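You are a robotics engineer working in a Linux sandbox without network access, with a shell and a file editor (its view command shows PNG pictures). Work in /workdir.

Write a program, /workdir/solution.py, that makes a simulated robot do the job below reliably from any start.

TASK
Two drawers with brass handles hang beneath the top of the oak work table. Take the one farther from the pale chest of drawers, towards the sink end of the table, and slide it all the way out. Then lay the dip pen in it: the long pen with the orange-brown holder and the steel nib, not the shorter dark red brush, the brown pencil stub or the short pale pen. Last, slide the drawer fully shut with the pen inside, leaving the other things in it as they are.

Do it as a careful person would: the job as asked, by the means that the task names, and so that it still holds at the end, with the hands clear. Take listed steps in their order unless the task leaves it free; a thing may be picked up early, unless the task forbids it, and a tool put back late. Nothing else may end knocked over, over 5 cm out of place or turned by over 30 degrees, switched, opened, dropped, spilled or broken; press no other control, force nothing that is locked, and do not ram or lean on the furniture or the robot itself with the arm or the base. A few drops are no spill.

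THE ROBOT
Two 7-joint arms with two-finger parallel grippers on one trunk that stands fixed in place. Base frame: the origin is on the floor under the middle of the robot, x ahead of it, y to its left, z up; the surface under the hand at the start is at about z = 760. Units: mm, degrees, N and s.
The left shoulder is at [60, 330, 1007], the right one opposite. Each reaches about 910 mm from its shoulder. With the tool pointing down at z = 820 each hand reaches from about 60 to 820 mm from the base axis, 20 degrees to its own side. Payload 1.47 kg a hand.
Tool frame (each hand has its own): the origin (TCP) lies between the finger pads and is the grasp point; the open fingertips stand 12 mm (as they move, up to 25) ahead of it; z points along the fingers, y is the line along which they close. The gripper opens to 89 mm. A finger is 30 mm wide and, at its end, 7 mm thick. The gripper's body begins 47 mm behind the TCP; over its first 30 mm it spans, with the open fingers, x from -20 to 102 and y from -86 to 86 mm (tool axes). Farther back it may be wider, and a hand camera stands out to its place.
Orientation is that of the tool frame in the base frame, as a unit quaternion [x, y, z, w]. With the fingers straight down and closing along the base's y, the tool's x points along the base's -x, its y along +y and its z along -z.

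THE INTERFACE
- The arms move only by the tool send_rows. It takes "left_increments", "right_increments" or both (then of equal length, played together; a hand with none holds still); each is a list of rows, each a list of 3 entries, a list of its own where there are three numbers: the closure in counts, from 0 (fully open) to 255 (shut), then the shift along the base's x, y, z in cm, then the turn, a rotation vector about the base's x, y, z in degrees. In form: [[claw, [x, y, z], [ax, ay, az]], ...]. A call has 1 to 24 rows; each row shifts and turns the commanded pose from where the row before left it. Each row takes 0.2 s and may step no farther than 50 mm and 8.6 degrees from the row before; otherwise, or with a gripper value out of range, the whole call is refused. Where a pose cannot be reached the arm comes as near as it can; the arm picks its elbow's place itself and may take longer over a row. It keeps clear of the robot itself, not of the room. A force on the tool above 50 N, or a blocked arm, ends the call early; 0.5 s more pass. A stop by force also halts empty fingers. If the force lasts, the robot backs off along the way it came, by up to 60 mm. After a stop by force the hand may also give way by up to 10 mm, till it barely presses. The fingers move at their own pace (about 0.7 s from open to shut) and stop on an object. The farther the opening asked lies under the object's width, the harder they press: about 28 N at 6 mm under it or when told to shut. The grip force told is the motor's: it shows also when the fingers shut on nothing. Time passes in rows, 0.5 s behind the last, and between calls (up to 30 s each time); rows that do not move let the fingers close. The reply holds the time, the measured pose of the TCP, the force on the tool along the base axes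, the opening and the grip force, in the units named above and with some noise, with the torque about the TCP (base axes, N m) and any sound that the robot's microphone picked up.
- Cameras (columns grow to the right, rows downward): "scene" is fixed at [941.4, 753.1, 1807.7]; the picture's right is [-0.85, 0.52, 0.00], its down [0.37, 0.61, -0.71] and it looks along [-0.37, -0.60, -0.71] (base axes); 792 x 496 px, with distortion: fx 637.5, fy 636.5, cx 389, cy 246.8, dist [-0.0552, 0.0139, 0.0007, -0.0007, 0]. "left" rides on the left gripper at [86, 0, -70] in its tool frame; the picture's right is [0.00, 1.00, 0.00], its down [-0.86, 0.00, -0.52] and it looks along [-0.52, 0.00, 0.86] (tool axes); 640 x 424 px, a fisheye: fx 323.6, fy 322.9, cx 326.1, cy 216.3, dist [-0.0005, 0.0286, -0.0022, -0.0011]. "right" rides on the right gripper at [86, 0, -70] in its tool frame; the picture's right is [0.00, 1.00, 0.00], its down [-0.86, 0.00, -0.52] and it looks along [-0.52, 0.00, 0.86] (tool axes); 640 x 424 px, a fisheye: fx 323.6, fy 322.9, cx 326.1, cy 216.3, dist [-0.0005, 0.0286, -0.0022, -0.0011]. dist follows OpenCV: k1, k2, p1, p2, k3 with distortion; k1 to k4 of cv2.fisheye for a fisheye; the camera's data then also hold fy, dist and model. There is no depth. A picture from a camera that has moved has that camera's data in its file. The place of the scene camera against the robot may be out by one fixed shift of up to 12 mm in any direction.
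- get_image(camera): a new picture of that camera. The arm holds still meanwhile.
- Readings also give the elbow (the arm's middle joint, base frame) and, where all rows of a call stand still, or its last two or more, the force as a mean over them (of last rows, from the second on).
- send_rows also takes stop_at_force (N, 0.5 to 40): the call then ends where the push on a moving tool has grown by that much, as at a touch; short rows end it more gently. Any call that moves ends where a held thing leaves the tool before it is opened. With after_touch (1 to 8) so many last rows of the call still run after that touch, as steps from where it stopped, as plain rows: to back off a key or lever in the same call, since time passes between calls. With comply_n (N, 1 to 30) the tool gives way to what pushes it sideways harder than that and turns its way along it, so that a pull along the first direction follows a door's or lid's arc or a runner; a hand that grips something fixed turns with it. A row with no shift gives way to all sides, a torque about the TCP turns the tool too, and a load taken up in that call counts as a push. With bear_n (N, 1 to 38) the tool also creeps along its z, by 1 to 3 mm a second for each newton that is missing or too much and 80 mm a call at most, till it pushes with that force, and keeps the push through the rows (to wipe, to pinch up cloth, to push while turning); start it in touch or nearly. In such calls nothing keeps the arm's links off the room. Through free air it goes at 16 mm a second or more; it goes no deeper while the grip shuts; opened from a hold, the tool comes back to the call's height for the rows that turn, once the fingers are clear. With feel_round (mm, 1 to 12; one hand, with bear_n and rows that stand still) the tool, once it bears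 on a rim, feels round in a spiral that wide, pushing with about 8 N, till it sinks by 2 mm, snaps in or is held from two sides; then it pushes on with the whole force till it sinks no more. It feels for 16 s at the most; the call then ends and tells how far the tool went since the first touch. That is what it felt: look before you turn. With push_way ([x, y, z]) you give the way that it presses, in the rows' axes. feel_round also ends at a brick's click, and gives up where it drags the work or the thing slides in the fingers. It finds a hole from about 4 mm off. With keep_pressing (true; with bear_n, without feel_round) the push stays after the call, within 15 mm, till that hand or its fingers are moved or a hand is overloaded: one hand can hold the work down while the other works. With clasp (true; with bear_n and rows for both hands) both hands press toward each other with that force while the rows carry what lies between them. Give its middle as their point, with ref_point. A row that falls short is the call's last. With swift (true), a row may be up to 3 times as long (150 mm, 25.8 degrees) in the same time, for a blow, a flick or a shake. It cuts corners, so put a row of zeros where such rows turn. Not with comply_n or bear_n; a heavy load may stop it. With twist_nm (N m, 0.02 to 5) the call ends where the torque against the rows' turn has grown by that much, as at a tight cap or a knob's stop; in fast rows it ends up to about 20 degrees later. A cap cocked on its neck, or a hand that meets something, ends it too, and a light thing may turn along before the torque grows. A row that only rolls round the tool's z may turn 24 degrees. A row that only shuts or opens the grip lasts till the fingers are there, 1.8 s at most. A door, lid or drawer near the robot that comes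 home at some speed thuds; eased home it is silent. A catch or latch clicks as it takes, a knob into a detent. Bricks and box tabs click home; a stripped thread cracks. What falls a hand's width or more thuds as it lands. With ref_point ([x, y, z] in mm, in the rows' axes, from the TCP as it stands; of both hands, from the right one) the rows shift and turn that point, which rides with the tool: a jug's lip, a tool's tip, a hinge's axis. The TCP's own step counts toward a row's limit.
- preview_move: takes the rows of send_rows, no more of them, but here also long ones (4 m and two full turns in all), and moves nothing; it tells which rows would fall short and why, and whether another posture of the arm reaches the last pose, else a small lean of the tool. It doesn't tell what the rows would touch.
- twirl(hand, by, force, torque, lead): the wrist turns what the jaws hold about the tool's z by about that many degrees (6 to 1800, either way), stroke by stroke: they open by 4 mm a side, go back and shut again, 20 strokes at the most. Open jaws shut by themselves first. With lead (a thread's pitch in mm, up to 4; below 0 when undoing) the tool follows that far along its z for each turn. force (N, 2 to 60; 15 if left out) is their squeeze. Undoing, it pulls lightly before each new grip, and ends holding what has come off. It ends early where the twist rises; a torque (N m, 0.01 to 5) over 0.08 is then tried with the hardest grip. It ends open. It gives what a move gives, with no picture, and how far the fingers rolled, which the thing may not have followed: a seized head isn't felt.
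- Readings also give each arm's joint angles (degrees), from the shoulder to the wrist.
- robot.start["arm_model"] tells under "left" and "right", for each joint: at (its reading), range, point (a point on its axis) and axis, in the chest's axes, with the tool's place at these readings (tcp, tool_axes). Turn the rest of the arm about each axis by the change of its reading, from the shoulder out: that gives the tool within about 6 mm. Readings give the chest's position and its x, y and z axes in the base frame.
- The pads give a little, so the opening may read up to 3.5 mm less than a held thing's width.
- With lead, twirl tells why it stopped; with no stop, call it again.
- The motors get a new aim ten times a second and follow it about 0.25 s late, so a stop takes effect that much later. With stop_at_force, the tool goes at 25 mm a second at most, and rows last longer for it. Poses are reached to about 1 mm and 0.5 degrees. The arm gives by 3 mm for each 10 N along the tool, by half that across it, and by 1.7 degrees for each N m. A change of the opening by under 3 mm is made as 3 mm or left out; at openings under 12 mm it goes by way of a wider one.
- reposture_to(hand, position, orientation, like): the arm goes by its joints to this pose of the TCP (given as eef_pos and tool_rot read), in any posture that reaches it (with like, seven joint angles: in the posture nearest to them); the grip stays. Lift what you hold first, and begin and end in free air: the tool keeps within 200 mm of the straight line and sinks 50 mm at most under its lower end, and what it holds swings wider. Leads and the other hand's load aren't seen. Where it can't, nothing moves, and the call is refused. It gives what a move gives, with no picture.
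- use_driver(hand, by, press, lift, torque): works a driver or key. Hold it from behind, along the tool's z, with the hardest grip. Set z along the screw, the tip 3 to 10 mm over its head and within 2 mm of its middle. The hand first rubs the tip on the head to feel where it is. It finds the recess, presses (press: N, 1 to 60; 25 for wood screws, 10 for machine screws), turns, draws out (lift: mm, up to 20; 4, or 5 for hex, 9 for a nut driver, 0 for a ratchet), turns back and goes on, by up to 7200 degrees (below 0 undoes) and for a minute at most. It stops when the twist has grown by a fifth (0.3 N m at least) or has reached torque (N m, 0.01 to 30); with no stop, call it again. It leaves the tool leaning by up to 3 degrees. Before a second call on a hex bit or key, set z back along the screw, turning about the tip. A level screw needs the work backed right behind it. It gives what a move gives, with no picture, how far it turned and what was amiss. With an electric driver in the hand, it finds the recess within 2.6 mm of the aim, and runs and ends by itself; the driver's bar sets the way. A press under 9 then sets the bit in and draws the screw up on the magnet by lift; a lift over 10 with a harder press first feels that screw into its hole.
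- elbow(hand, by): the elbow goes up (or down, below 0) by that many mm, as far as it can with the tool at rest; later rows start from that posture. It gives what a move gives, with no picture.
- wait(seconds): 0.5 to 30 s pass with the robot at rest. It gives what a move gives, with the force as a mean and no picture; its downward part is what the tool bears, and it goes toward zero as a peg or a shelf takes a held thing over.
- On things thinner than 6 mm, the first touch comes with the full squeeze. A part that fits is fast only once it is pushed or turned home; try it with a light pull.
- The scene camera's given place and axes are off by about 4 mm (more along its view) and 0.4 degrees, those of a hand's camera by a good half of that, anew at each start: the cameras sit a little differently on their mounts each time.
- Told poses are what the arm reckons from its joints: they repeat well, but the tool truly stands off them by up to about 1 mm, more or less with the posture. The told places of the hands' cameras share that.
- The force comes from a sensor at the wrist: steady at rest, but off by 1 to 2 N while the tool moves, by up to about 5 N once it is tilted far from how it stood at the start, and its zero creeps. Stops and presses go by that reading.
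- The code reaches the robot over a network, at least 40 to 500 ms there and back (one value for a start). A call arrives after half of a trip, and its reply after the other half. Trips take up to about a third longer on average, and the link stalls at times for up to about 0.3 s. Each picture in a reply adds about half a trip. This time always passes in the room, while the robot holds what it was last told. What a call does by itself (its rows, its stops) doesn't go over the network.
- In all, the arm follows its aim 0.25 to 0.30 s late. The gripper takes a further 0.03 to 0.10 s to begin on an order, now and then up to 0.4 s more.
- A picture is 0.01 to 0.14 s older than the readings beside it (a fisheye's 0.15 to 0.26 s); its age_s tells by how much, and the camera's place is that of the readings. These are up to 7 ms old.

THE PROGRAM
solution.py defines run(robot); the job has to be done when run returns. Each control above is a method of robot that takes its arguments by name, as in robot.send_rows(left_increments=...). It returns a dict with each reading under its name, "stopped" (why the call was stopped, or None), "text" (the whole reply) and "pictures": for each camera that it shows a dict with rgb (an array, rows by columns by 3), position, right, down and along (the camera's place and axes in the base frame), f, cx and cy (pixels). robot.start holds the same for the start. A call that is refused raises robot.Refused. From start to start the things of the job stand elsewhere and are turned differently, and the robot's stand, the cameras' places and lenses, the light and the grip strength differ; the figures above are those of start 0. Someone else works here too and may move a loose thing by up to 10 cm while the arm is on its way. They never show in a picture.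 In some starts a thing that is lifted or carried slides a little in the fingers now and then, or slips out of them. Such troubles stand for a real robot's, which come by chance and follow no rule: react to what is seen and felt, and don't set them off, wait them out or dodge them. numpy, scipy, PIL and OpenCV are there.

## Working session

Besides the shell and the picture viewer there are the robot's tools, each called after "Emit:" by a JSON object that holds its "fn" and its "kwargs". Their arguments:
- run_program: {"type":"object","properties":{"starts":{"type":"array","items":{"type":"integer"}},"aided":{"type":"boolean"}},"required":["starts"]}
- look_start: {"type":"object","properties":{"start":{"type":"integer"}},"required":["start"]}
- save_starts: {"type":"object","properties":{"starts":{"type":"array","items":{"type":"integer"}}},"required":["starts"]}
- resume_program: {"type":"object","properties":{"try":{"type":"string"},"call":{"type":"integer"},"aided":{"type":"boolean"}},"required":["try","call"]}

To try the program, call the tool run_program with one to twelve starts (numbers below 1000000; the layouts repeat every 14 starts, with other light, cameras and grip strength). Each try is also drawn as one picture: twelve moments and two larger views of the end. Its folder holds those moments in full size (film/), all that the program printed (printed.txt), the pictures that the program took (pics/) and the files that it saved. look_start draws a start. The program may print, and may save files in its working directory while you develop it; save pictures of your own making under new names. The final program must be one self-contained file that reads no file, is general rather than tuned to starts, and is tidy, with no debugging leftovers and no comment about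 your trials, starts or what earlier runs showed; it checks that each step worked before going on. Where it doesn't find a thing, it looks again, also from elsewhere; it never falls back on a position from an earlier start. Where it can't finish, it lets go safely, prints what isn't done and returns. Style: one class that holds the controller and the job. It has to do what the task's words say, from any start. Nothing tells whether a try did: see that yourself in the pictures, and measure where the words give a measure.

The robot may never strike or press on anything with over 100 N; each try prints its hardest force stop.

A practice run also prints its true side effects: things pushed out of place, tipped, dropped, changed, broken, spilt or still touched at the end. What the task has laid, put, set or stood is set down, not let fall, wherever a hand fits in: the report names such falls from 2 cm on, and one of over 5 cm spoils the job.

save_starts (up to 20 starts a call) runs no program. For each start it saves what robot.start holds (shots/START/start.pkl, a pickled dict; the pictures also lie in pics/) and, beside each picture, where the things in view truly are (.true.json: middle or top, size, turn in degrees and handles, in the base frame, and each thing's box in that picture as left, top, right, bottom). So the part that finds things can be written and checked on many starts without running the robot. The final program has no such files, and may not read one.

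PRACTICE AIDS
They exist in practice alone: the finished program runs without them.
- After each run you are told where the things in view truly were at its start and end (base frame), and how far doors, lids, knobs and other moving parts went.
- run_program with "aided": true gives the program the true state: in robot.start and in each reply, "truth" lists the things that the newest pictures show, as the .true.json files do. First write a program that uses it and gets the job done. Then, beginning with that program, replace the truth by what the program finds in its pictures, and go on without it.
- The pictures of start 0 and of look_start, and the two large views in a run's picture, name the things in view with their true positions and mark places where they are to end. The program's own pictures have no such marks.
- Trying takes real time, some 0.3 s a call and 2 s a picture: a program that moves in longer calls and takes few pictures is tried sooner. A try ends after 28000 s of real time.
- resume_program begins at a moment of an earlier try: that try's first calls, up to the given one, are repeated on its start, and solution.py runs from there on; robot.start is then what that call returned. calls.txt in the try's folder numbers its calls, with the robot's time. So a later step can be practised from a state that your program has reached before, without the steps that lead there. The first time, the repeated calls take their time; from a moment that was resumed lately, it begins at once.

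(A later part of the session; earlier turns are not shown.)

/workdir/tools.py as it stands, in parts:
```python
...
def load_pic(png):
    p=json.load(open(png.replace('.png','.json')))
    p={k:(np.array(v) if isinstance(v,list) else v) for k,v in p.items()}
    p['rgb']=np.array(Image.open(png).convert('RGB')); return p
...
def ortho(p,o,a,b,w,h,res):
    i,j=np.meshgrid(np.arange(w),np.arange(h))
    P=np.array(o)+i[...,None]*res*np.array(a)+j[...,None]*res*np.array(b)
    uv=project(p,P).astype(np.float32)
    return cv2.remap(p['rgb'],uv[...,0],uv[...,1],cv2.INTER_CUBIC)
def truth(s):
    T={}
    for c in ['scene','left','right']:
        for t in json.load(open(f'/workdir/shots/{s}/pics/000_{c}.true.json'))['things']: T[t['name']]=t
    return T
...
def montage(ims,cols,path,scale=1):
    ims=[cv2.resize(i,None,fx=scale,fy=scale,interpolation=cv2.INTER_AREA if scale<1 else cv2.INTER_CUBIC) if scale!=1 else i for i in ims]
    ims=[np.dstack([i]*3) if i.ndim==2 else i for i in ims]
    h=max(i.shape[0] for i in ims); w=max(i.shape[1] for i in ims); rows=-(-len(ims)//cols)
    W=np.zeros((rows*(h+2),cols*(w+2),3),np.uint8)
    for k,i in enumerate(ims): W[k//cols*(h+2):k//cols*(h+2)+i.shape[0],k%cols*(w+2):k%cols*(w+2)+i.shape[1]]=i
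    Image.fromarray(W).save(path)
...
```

View /workdir/pics/a.png

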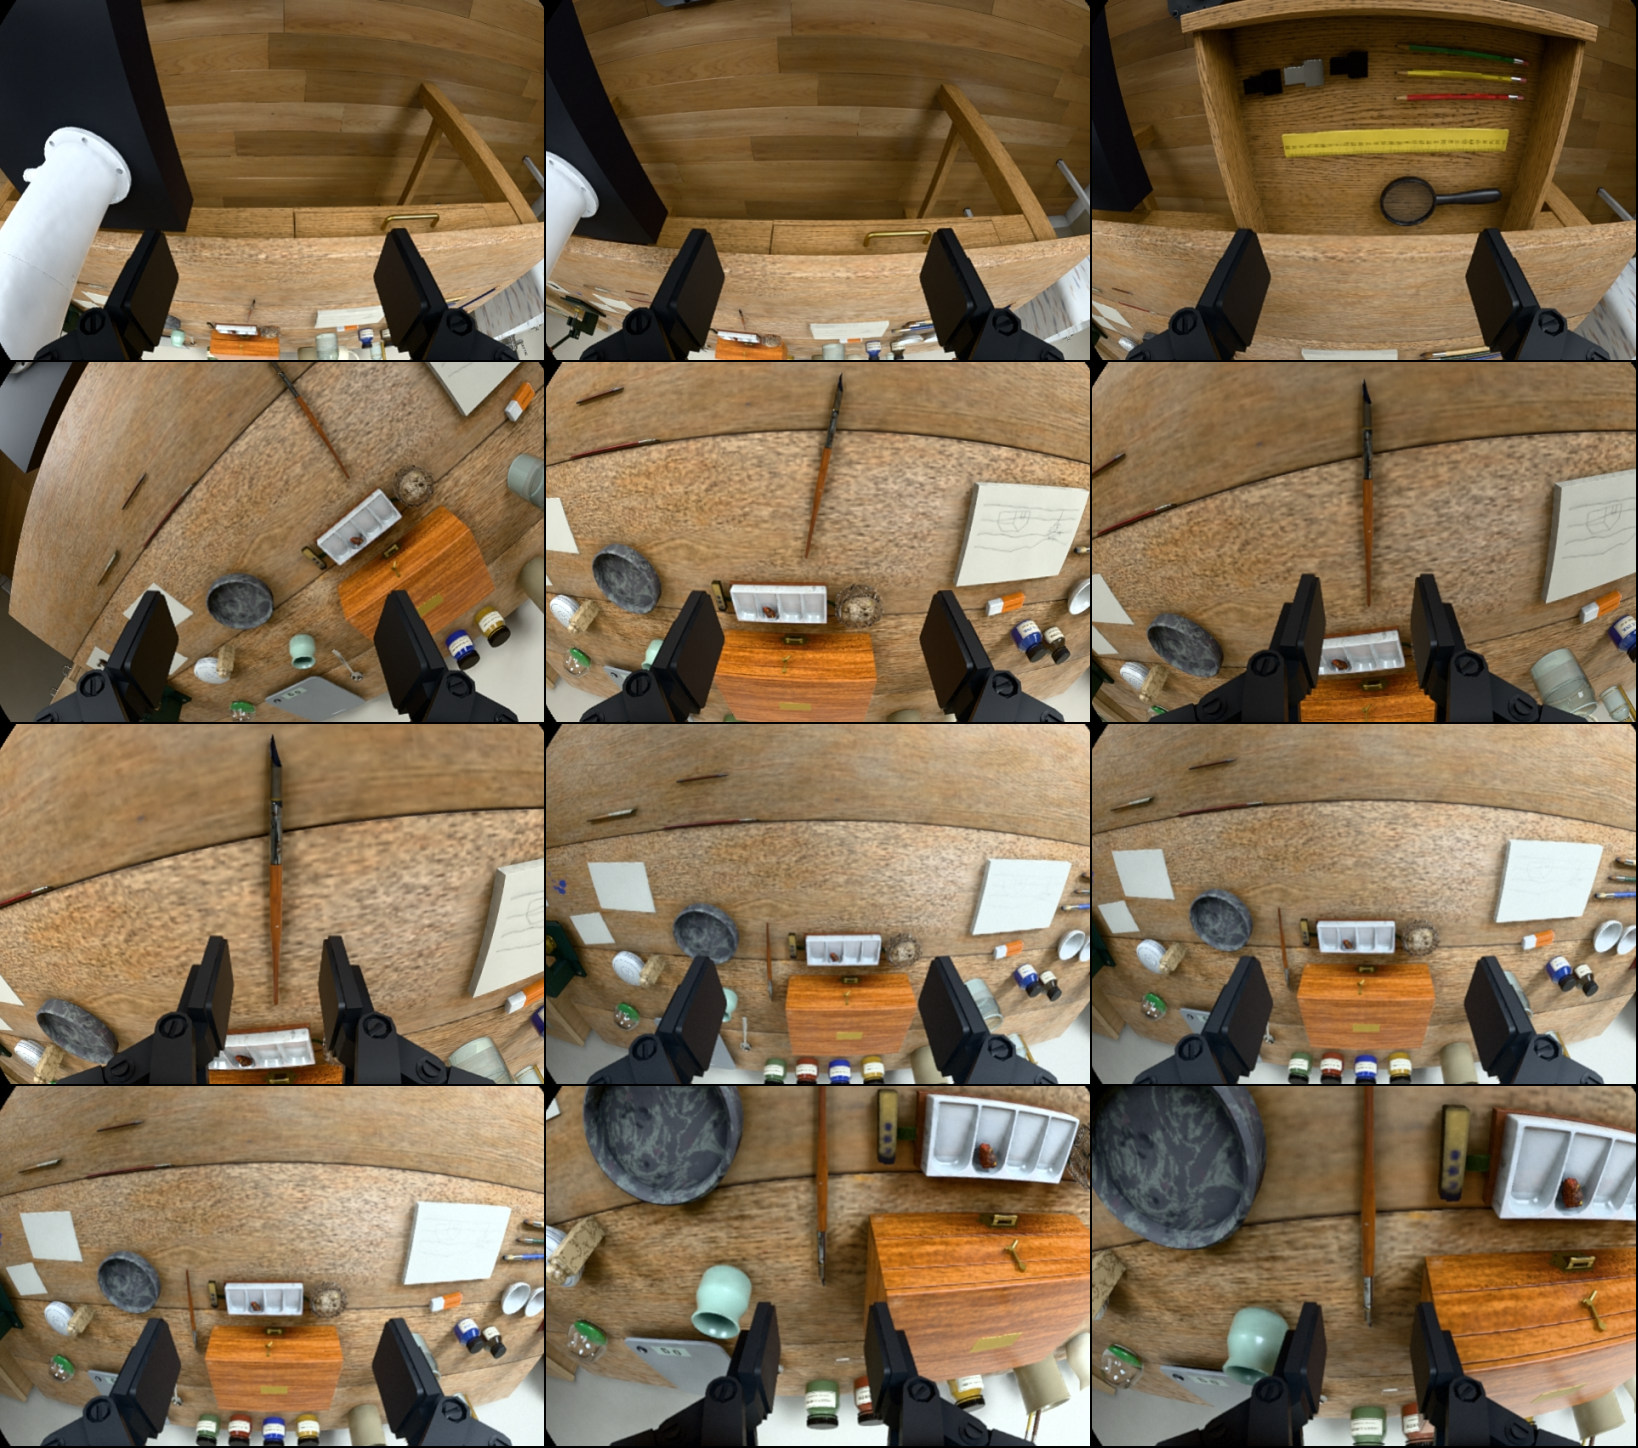

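```bash
cd /workdir; python3 -c "
from tools import *
ims=[]
for s,f in ((8,'runs/005_start8/pics/127_right.png'),(8,'runs/005_start8/pics/110_right.png'),(4,'runs/005_start4/pics/081_right.png'),(4,'runs/005_start4/pics/069_right.png'),(0,'shots/0/pics/000_right.png'),(3,'shots/3/pics/000_right.png'),(14,'shots/14/pics/000_right.png'),(19,'shots/19/pics/000_right.png')):
    t=truth(s%14)['dip pen']; a=np.radians(t['yaw']); d=np.array([np.cos(a),np.sin(a),0]); e=np.array([d[1],-d[0],0]); p=load_pic(f)
    im=ortho(p,np.array(t['centre'])-d*120-e*22,d,e,720,132,1/3).copy()
    for k in range(-100,101,20): x=(k+120)*3; cv2.line(im,(x,122),(x,132),(255,0,0)); cv2.putText(im,str(k),(x,120),0,.35,(255,0,0))
    ims.append(im)
    f=lambda x,y:im[66+3*y-3:66+3*y+4,(x+120)*3-20:(x+120)*3+20].mean((0,1)).round().astype(int).tolist()
    print(s,'holder',f(10,0),f(50,0),'steel',f(-45,0),f(-70,0),'wood',f(10,14),f(10,-14))
montage(ims,2,'pics/a.png')"
```

```text
8 holder [139, 82, 35] [123, 85, 51] steel [87, 79, 63] [77, 60, 35] wood [173, 139, 100] [176, 146, 113]
8 holder [135, 83, 39] [126, 92, 59] steel [82, 70, 52] [90, 70, 41] wood [168, 135, 97] [176, 146, 114]
4 holder [124, 68, 16] [107, 56, 18] steel [74, 72, 67] [79, 70, 51] wood [170, 147, 115] [149, 123, 89]
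4 holder [117, 68, 24] [95, 58, 27] steel [98, 93, 83] [88, 80, 64] wood [168, 145, 113] [140, 115, 84]
0 holder [181, 106, 62] [141, 79, 47] steel [109, 106, 107] [161, 152, 146] wood [209, 160, 113] [191, 151, 112]
3 holder [160, 105, 73] [141, 97, 71] steel [72, 68, 61] [83, 70, 55] wood [180, 150, 118] [183, 151, 112]
14 holder [160, 104, 78] [133, 86, 62] steel [137, 125, 116] [163, 147, 136] wood [177, 131, 88] [155, 118, 84]
19 holder [160, 100, 66] [129, 83, 62] steel [86, 86, 88] [116, 111, 104] wood [166, 134, 102] [135, 108, 78]
```

View /workdir/pics/a.png

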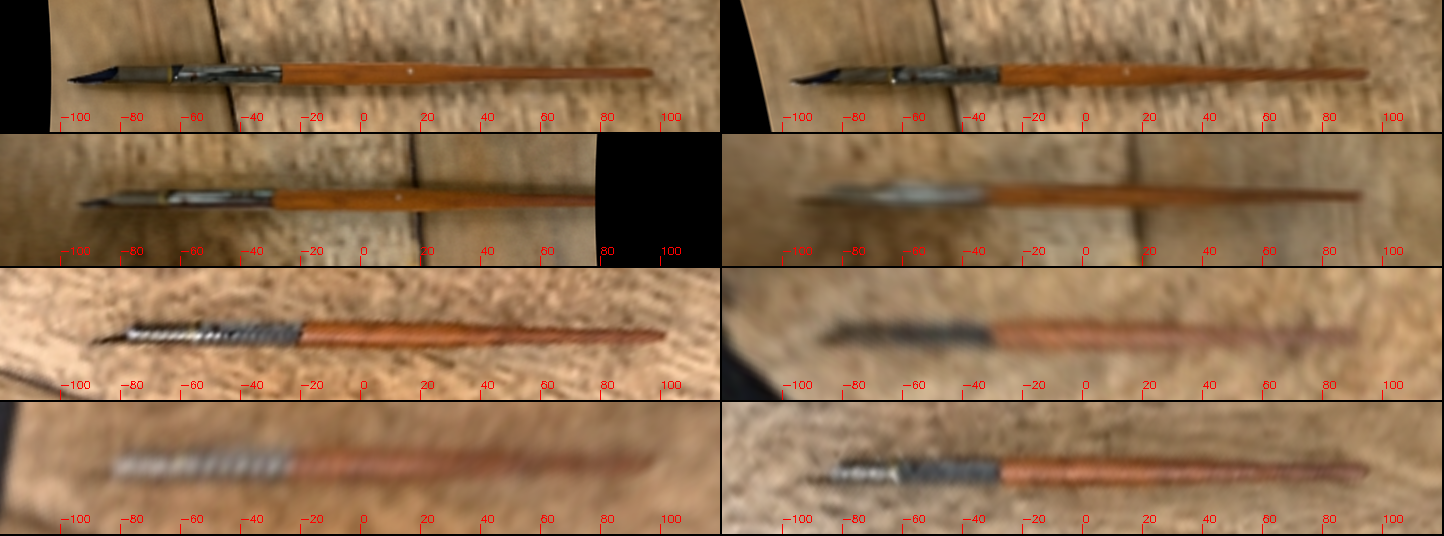

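View /workdir/pics/a.png

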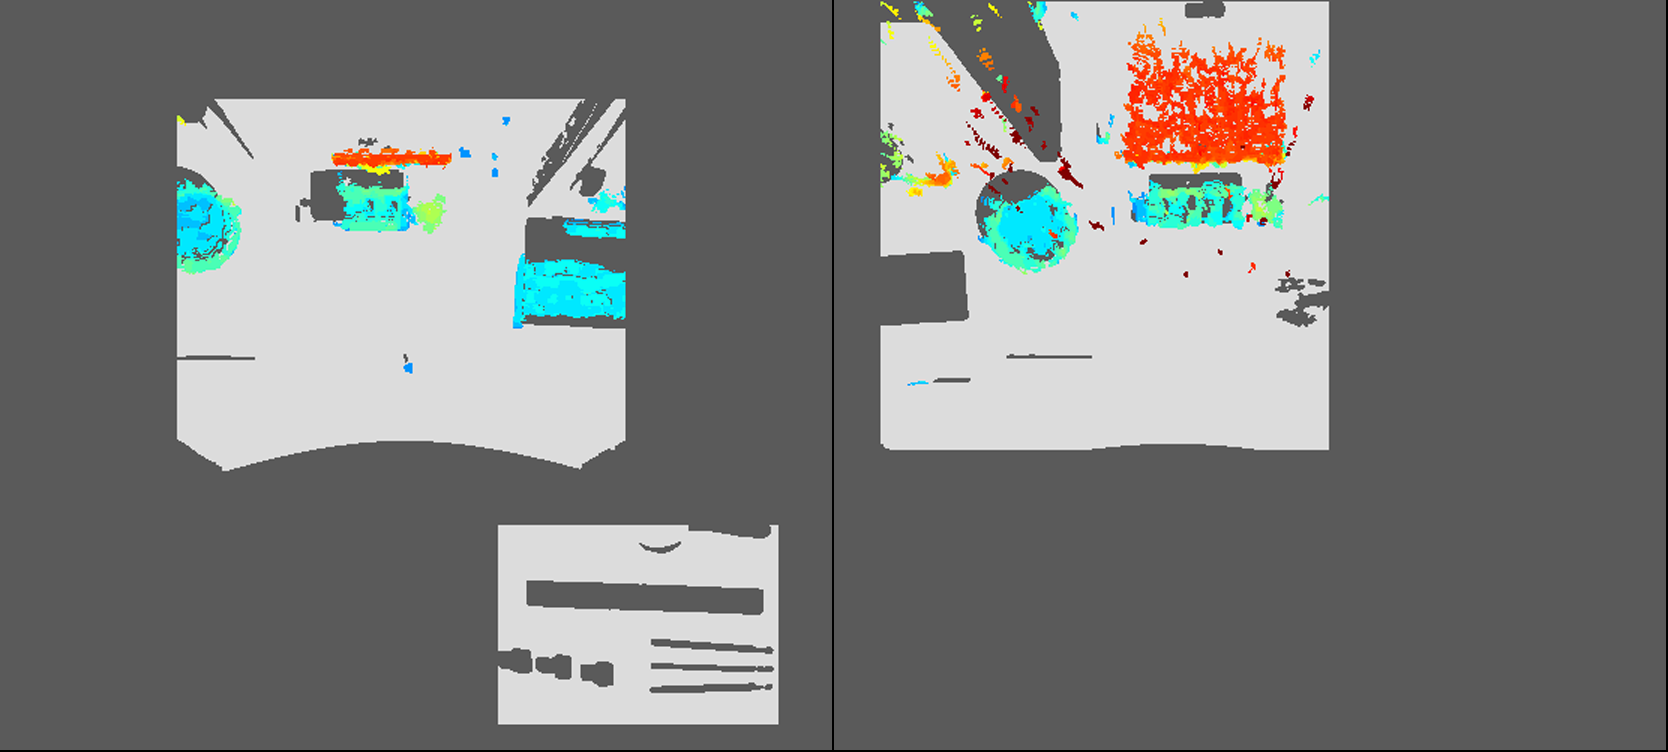

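```bash
cd /workdir && ls -la . src runs && cat build.sh && cat src/00_head.py src/10_control.py
```

```text
.:
total 136
drwxr-xr-x  7 agent agent  4096 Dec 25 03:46 .
drwxr-xr-x 22 root  root   4096 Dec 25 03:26 ..
-rw-r--r--  1 agent agent  1464 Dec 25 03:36 base_probe.py
-rwxr-xr-x  1 agent agent   106 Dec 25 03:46 build.sh
-rw-r--r--  1 agent agent 42091 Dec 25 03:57 core.py
-rw-r--r--  1 agent agent  1288 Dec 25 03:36 kin.py
drwxr-xr-x  2 agent agent  4096 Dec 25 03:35 pics
drwxr-xr-x  7 agent agent  4096 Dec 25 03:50 runs
drwxr-xr-x 22 agent agent  4096 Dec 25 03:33 shots
-rw-r--r--  1 agent agent 44815 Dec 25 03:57 solution.py
drwxr-xr-x  2 agent agent  4096 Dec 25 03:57 src
drwxr-xr-x  3 agent agent  4096 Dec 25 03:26 start0
-rw-r--r--  1 agent agent   712 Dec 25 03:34 tab.py
-rw-r--r--  1 agent agent  3575 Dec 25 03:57 tools.py

runs:
total 28
drwxr-xr-x 7 agent agent 4096 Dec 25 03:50 .
drwxr-xr-x 7 agent agent 4096 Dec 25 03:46 ..
drwxr-xr-x 3 agent agent 4096 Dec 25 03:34 002_start1
drwxr-xr-x 4 agent agent 4096 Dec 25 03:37 003_start0
drwxr-xr-x 4 agent agent 4096 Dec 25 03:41 004_start0
drwxr-xr-x 4 agent agent 4096 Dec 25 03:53 005_start4
drwxr-xr-x 4 agent agent 4096 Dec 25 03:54 005_start8

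src:
total 72
drwxr-xr-x 2 agent agent  4096 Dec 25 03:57 .
drwxr-xr-x 7 agent agent  4096 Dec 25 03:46 ..
-rw-r--r-- 1 agent agent  1801 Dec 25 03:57 00_head.py
-rw-r--r-- 1 agent agent 13490 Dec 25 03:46 10_control.py
-rw-r--r-- 1 agent agent 13178 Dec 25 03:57 20_vision.py
-rw-r--r-- 1 agent agent  5421 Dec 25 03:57 30_drawer.py
-rw-r--r-- 1 agent agent  5504 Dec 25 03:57 40_map.py
-rw-r--r-- 1 agent agent  2697 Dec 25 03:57 50_pen.py
-rw-r--r-- 1 agent agent  2724 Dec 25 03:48 9_collect.txt
-rw-r--r-- 1 agent agent    51 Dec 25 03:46 9_run.txt
#!/bin/bash
cd /workdir; cat src/[0-8]*.py > core.py; cat core.py src/${1:-9_run.txt} > ${2:-solution.py}
"""Open the work table's drawer at the sink end, lay the dip pen in it and shut it again.

Lengths are in mm. Places are kept in the base frame; the table frame has its first axis along
the table's front edge towards the sink end, its second out of the table and its third up.
"""
import itertools

import cv2
import numpy as np
from scipy import ndimage
from scipy.spatial.transform import Rotation

HANDS = ("left", "right")
UP = np.array([0.0, 0.0, 1.0])

# The furniture. Whatever a grasp depends on is measured again, by eye or by touch.
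TABLE_TOP = 760.0
BAR_HEIGHT, BAR_LENGTH, BAR_INSET, BAR_STANDOFF = 681.0, 110.0, 10.0, 31.0
DRAWER_TRAVEL, DRAWER_FLOOR, DRAWER_RIM = 320.0, 646.0, 722.0
DRAWER_INNER, DRAWER_OUTER, DRAWER_FRONT = 188.0, 218.0, 54.0

# The pen, along its axis from its middle: steel up to PEN_JOINT, then the holder.
PEN_HALF, PEN_JOINT, PEN_RADIUS = 96.0, -27.0, 3.5

# The map of what lies on the table and in the drawer (table frame).
MAP_CORNER, MAP_SHAPE, MAP_STEP = np.array([-1300.0, -850.0]), (625, 950), 2.0

# The gripper.
FULL_GAP, FINGERTIP = 89.0, 25.0
BAR_GAP, PEN_GAP, LOOK_GAP, STAND_BACK = 26.0, 22.0, 46.0, 75.0
CAMERA = np.array([86.0, 0.0, -70.0])


class PenIntoDrawer:
    """The controller and the job. A step that cannot be done raises RuntimeError."""

    def __init__(self, robot):
        self.robot = robot
        self.now = robot.start
        self.claw = dict.fromkeys(HANDS, 0)
        self.arms = {hand: self.arm_model(hand) for hand in HANDS}
        self.random = np.random.default_rng(0)
        self.origin = np.zeros(3)
        self.axes = np.eye(3)
        self.pulled = 0.0
        self.clutter = np.zeros(MAP_SHAPE, np.float32)
        self.bare = np.zeros(MAP_SHAPE, bool)
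        self.bar = np.array([0, -BAR_INSET, BAR_HEIGHT])

    # ------------------------------------------------------------------ frames and readings

    def to_table(self, points):
        return (np.asarray(points) - self.origin) @ self.axes

    def to_base(self, points):
        return np.asarray(points, float) @ self.axes.T + self.origin

    @staticmethod
    def turn(axis, degrees):
        return Rotation.from_rotvec(np.radians(degrees) * np.asarray(axis)).as_matrix()

    @staticmethod
    def tool_frame(fingers, camera_side):
        """Tool axes with z along `fingers` and x as near to `camera_side` as can be."""
        z = fingers / np.linalg.norm(fingers)
        y = np.cross(z, camera_side)
        y /= np.linalg.norm(y)
        return np.column_stack([np.cross(y, z), y, z])

    def position(self, hand):
        return np.array(self.now[hand + "_eef_pos"])

    def rotation(self, hand):
        return Rotation.from_quat(self.now[hand + "_tool_rot"]).as_matrix()

    def joints(self, hand):
        return np.radians(self.now[hand + "_joint angles"])

    def gap(self, hand):
        return self.now[hand + "_finger_gap"]

    def force(self, hand):
        return np.array(self.now[hand + "_wrist_force"])

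    # ------------------------------------------------------------------ straight moves

    def send(self, hand, rows, **options):
        """Play rows; tell whether all of them ran."""
        for first in range(0, len(rows), 24):
            self.now = self.robot.send_rows(**{hand + "_increments": rows[first:first + 24]}, **options)
            if self.now["stopped"]:
                return False
        return True

    def rows(self, hand, shift, turn=np.eye(3), step=30.0, angle=7.0):
        spin = Rotation.from_matrix(turn).as_rotvec(degrees=True)
        count = int(np.ceil(max(np.linalg.norm(shift) / step, np.linalg.norm(spin) / angle, 1)))
        return [[self.claw[hand], (np.asarray(shift) / 10 / count).tolist(), (spin / count).tolist()]] * count

    def shift(self, hand, shift, step=30.0, **options):
        return self.send(hand, self.rows(hand, shift, step=step), **options)

    def move(self, hand, position, rotation, step=30.0, **options):
        """Go straight to a pose; tell whether the tool got there."""
        rows = self.rows(hand, position - self.position(hand), rotation @ self.rotation(hand).T, step)
        ran = self.send(hand, rows, **options)
        askew = Rotation.from_matrix(rotation @ self.rotation(hand).T).magnitude()
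        return ran and np.linalg.norm(position - self.position(hand)) < 5 and askew < np.radians(2.5)

    def rest(self, hand, count=3, **options):
        return self.send(hand, self.rows(hand, np.zeros(3)) * count, **options)

    def grip(self, hand, gap, **options):
        self.claw[hand] = int(round(255 * (1 - gap / FULL_GAP)))
        self.rest(hand, 6 if options else 1, **options)

    # ------------------------------------------------------------------ kinematics

    def arm_model(self, hand):
        model = self.now["arm_model"][hand]
        chest, place = np.array(self.now["chest axes"]).T, np.array(self.now["chest position"])
        axis = np.array(model["axis"]) @ chest.T
        return {"at": np.radians(model["at"]), "range": np.radians(model["range"]).T,
                "point": np.array(model["point"]) @ chest.T + place,
                "axis": axis / np.linalg.norm(axis, axis=1, keepdims=True),
                "tcp": chest @ model["tcp"] + place, "tool": chest @ np.array(model["tool_axes"]).T}

    def chain(self, hand, q):
        """Tool position and axes, and each joint's point and axis, for many postures at once."""
        arm = self.arms[hand]
        turned, moved = np.tile(np.eye(3), (len(q), 1, 1)), np.zeros((len(q), 3))
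        points, axes = [], []
        for angle, point, axis in zip((q - arm["at"]).T, arm["point"], arm["axis"]):
            points.append(turned @ point + moved)
            axes.append(turned @ axis)
            turned = turned @ Rotation.from_rotvec(np.outer(angle, axis)).as_matrix()
            moved = points[-1] - turned @ point
        return turned @ arm["tcp"] + moved, turned @ arm["tool"], np.stack(points, 1), np.stack(axes, 1)

    def solve(self, hand, q, position, rotation, rounds):
        """Least joint motion towards the poses, as the robot makes it; also the error left."""
        low, high = self.arms[hand]["range"]
        for _ in range(rounds):
            tcp, tool, points, axes = self.chain(hand, q)
            twist = Rotation.from_matrix(rotation @ tool.transpose(0, 2, 1)).as_rotvec()
            error = np.hstack([position - tcp, 200 * twist])
            jacobian = np.concatenate([np.cross(axes, tcp[:, None] - points), 200 * axes], 2)
            gram = jacobian.transpose(0, 2, 1) @ jacobian + 50 * np.eye(6)
            step = (jacobian @ np.linalg.solve(gram, error[..., None]))[..., 0]
            q = np.clip(q + step / np.maximum(1, np.abs(step).max(1, keepdims=True) / 0.4), low, high)
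        return q, np.linalg.norm(error, axis=1)

    def spheres(self, hand, q):
        """Centres and radii that cover the arm: the first 4 the upper arm, the last 7 the hand."""
        tcp, tool, points, _ = self.chain(hand, q)
        shoulder, upper, elbow, wrist = (points[:, i] for i in (1, 2, 3, 4))
        links = [shoulder - 170 * UP, shoulder, (shoulder + upper) / 2, upper]
        links += [elbow + (wrist - elbow) * part for part in (0, 0.25, 0.5, 0.75, 1)]
        on_tool = np.array([[0, 0, -245], [0, 0, -170], [0, 0, -105], [92, 0, -85], [-35, 0, -105],
                            [0, 45, -50], [0, -45, -50], [0, 32, 0], [0, -32, 0]])
        radii = np.array([65, 75, 65, 65, 75, 70, 65, 60, 65, 52, 50, 55, 32, 35, 42, 42, 28, 28])
        return np.concatenate([np.stack(links, 1), tcp[:, None] + on_tool @ tool.transpose(0, 2, 1)], 1), radii

    @staticmethod
    def box_distance(points, low, high):
        outside = np.maximum(np.subtract(low, points), np.subtract(points, high))
        return np.linalg.norm(np.maximum(outside, 0), axis=-1) + np.minimum(outside.max(-1), 0)

    def clearance(self, hand, q, at_work=False):
        """Room between the arm and all else. A hand at work may come near the table and the drawer."""
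        centres, radii = self.spheres(hand, q)
        local = self.to_table(centres)
        room = self.box_distance(local, [-3000, -3000, 0], [3000, 0, TABLE_TOP + 60])
        room = np.minimum(room, self.box_distance(local, [-3000, -3000, 0], [3000, -380, TABLE_TOP + 150]))
        if self.pulled:
            drawer = [-DRAWER_OUTER, -100, 600], [DRAWER_OUTER, self.pulled, DRAWER_RIM]
            room = np.minimum(room, self.box_distance(local, *drawer))
        if at_work:
            room[:, -7:] = np.inf
        for low, high in (([-150, -455, 670], [150, 455, 740]), ([-110, -110, 0], [110, 110, 700]),
                          ([-160, -50, 700], [-60, 50, 1900])):
            room[:, 2:] = np.minimum(room[:, 2:], self.box_distance(centres[:, 2:], low, high))
        other = HANDS[hand == "left"]
        others = self.spheres(other, self.joints(other)[None])[0]
        between = np.linalg.norm(centres[:, :, None] - others[:, None], axis=3) - radii
        room = np.minimum(room, between.min(2))
        own = np.linalg.norm(centres[:, 8:, None] - centres[:, None, :3], axis=3) - radii[:3]
        room[:, 8:] = np.minimum(room[:, 8:], own.min(2))
        return (room - radii)[:, 2:].min(1)

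    def strain(self, hand, q, at_work):
        """A cost for postures near a joint's end, full stretch or an obstacle; infinite when too near."""
        low, high = self.arms[hand]["range"]
        spare = np.degrees(np.minimum(q - low, high - q).min(1))
        bend, room = np.degrees(q[:, 3]), self.clearance(hand, q, at_work)
        cost = np.maximum(30 - spare, 0) / 8 + np.maximum(55 - bend, 0) / 8 + np.maximum(60 - room, 0) / 20
        return np.where((spare < 6) | (bend < 33) | (room < 10), np.inf, cost)

    def trace(self, hand, q, paths):
        """Cost of following each path of poses in straight moves from its posture in q."""
        positions = np.array([[pose[0] for pose in path] for path in paths])
        rotations = np.array([[pose[1] for pose in path] for path in paths])
        worst, travel = np.zeros(len(q)), np.zeros(len(q))
        for leg in range(positions.shape[1] - 1):
            shift = positions[:, leg + 1] - positions[:, leg]
            spin = Rotation.from_matrix(rotations[:, leg + 1] @ rotations[:, leg].transpose(0, 2, 1)).as_rotvec()
            count = int(max(np.linalg.norm(shift, axis=1).max() / 60, np.linalg.norm(spin, axis=1).max() / 0.3)) + 1
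            for part in np.arange(1, count + 1) / count:
                rotation = Rotation.from_rotvec(spin * part).as_matrix() @ rotations[:, leg]
                reached, error = self.solve(hand, q, positions[:, leg] + shift * part, rotation, 5)
                jump = np.abs(reached - q).max(1)
                worst = np.maximum(worst, np.where((error > 2) | (jump > 0.8), np.inf, self.strain(hand, reached, True)))
                travel, q = travel + jump, reached
        return worst + 0.2 * travel

    def postures(self, hand, paths, seeds=8):
        """For each path of poses the best posture to begin it in, and its cost."""
        q = self.random.uniform(np.radians([-80, 10, -60, 50, -150, 0, -170]),
                                np.radians([80, 70, 60, 130, 150, 100, 170]), (len(paths) * seeds, 7))
        q[::seeds] = self.joints(hand)
        q[1::seeds, :6] = np.radians([0, 25, 0, 100, 0, 60])
        tries = [path for path in paths for _ in range(seeds)]
        q, error = self.solve(hand, q, np.array([p[0][0] for p in tries]), np.array([p[0][1] for p in tries]), 30)
        cost = np.where(error > 1, np.inf, self.strain(hand, q, False))
        cost += 0.3 * np.abs(q - self.joints(hand)).max(1) + np.maximum(1200 - self.chain(hand, q)[2][:, 3, 2], 0) / 200
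        alive = np.flatnonzero(np.isfinite(cost))
        if len(alive):
            cost[alive] += self.trace(hand, q[alive], [tries[i] for i in alive])
        best = cost.reshape(-1, seeds).argmin(1) + seeds * np.arange(len(paths))
        return q[best], cost[best]

    # ------------------------------------------------------------------ moves through free air

    def route(self, hand, goal):
        """Postures that lead to the goal clear of everything, the shortest route first."""
        start = self.joints(hand)
        low, high = self.arms[hand]["range"]
        spread = self.random.uniform(0.1, 0.9, (400, 1)) * self.random.normal(size=(400, 7))
        vias = np.clip((start + goal) / 2 + spread, low + 0.1, high - 0.1)
        vias[0] = (start + goal) / 2
        part = np.linspace(0, 1, 14)[:, None, None]
        swept = np.concatenate([start + (vias - start) * part, vias + (goal - vias) * part])
        room = self.clearance(hand, swept.reshape(-1, 7)).reshape(swept.shape[:2])
        ends = min(room[0, 0], room[-1, 0])
        length = np.linalg.norm(vias - start, axis=1) + np.linalg.norm(goal - vias, axis=1)
        cost = length + np.maximum(min(50, ends) - room.min(0), 0) / 10
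        return [vias[i] for i in np.argsort(cost) if room[:, i].min() > min(20, ends - 3)][:5]

    def repose(self, hand, goal):
        """Go by the joints, in pieces short enough that the tool keeps near its planned way."""
        start = self.joints(hand)
        count = int(np.abs(goal - start).max() / 1.2) + 1
        for q in np.linspace(start, goal, count + 1)[1:]:
            tcp, tool = self.chain(hand, q[None])[:2]
            self.now = self.robot.reposture_to(hand=hand, position=tcp[0].tolist(), like=np.degrees(q).tolist(),
                                               orientation=Rotation.from_matrix(tool[0]).as_quat().tolist())
            if self.now["stopped"] or np.abs(self.joints(hand) - q).max() > 0.3:
                return False
        return True

    def go(self, hand, goal):
        """Take up a posture; tell whether the arm got there."""
        for attempt in range(4):
            vias = self.route(hand, goal)
            try:
                if len(vias) > attempt and self.repose(hand, vias[attempt]) and self.repose(hand, goal):
                    return True
            except self.robot.Refused:
                continue
        return False

    def go_to_best(self, choices):
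        """Go to the start of the cheapest of the (hand, path, penalty) choices and return that choice."""
        ranked = []
        for hand in HANDS:
            mine = [choice for choice in choices if choice[0] == hand]
            if mine:
                postures, costs = self.postures(hand, [choice[1] for choice in mine])
                ranked += [(cost + choice[2], q, choice) for cost, q, choice in zip(costs, postures, mine)]
        for cost, q, choice in sorted(ranked, key=lambda entry: entry[0])[:4]:
            if np.isfinite(cost) and self.go(choice[0], q):
                return choice
        return None

    def park(self, hand):
        """Put a hand out of the other's way, beside its own shoulder."""
        side = 1 if hand == "left" else -1
        choices = [(hand, [(np.array([x, side * y, 1050.0]), self.tool_frame(-UP, self.turn(UP, yaw)[:, 0]))], cost)
                   for x, y, cost in ((340, 480, 0), (400, 400, 2)) for yaw in (90, 180, 270)]
        if not self.go_to_best(choices):
            raise RuntimeError(f"the {hand} arm finds no way to its resting place")
```

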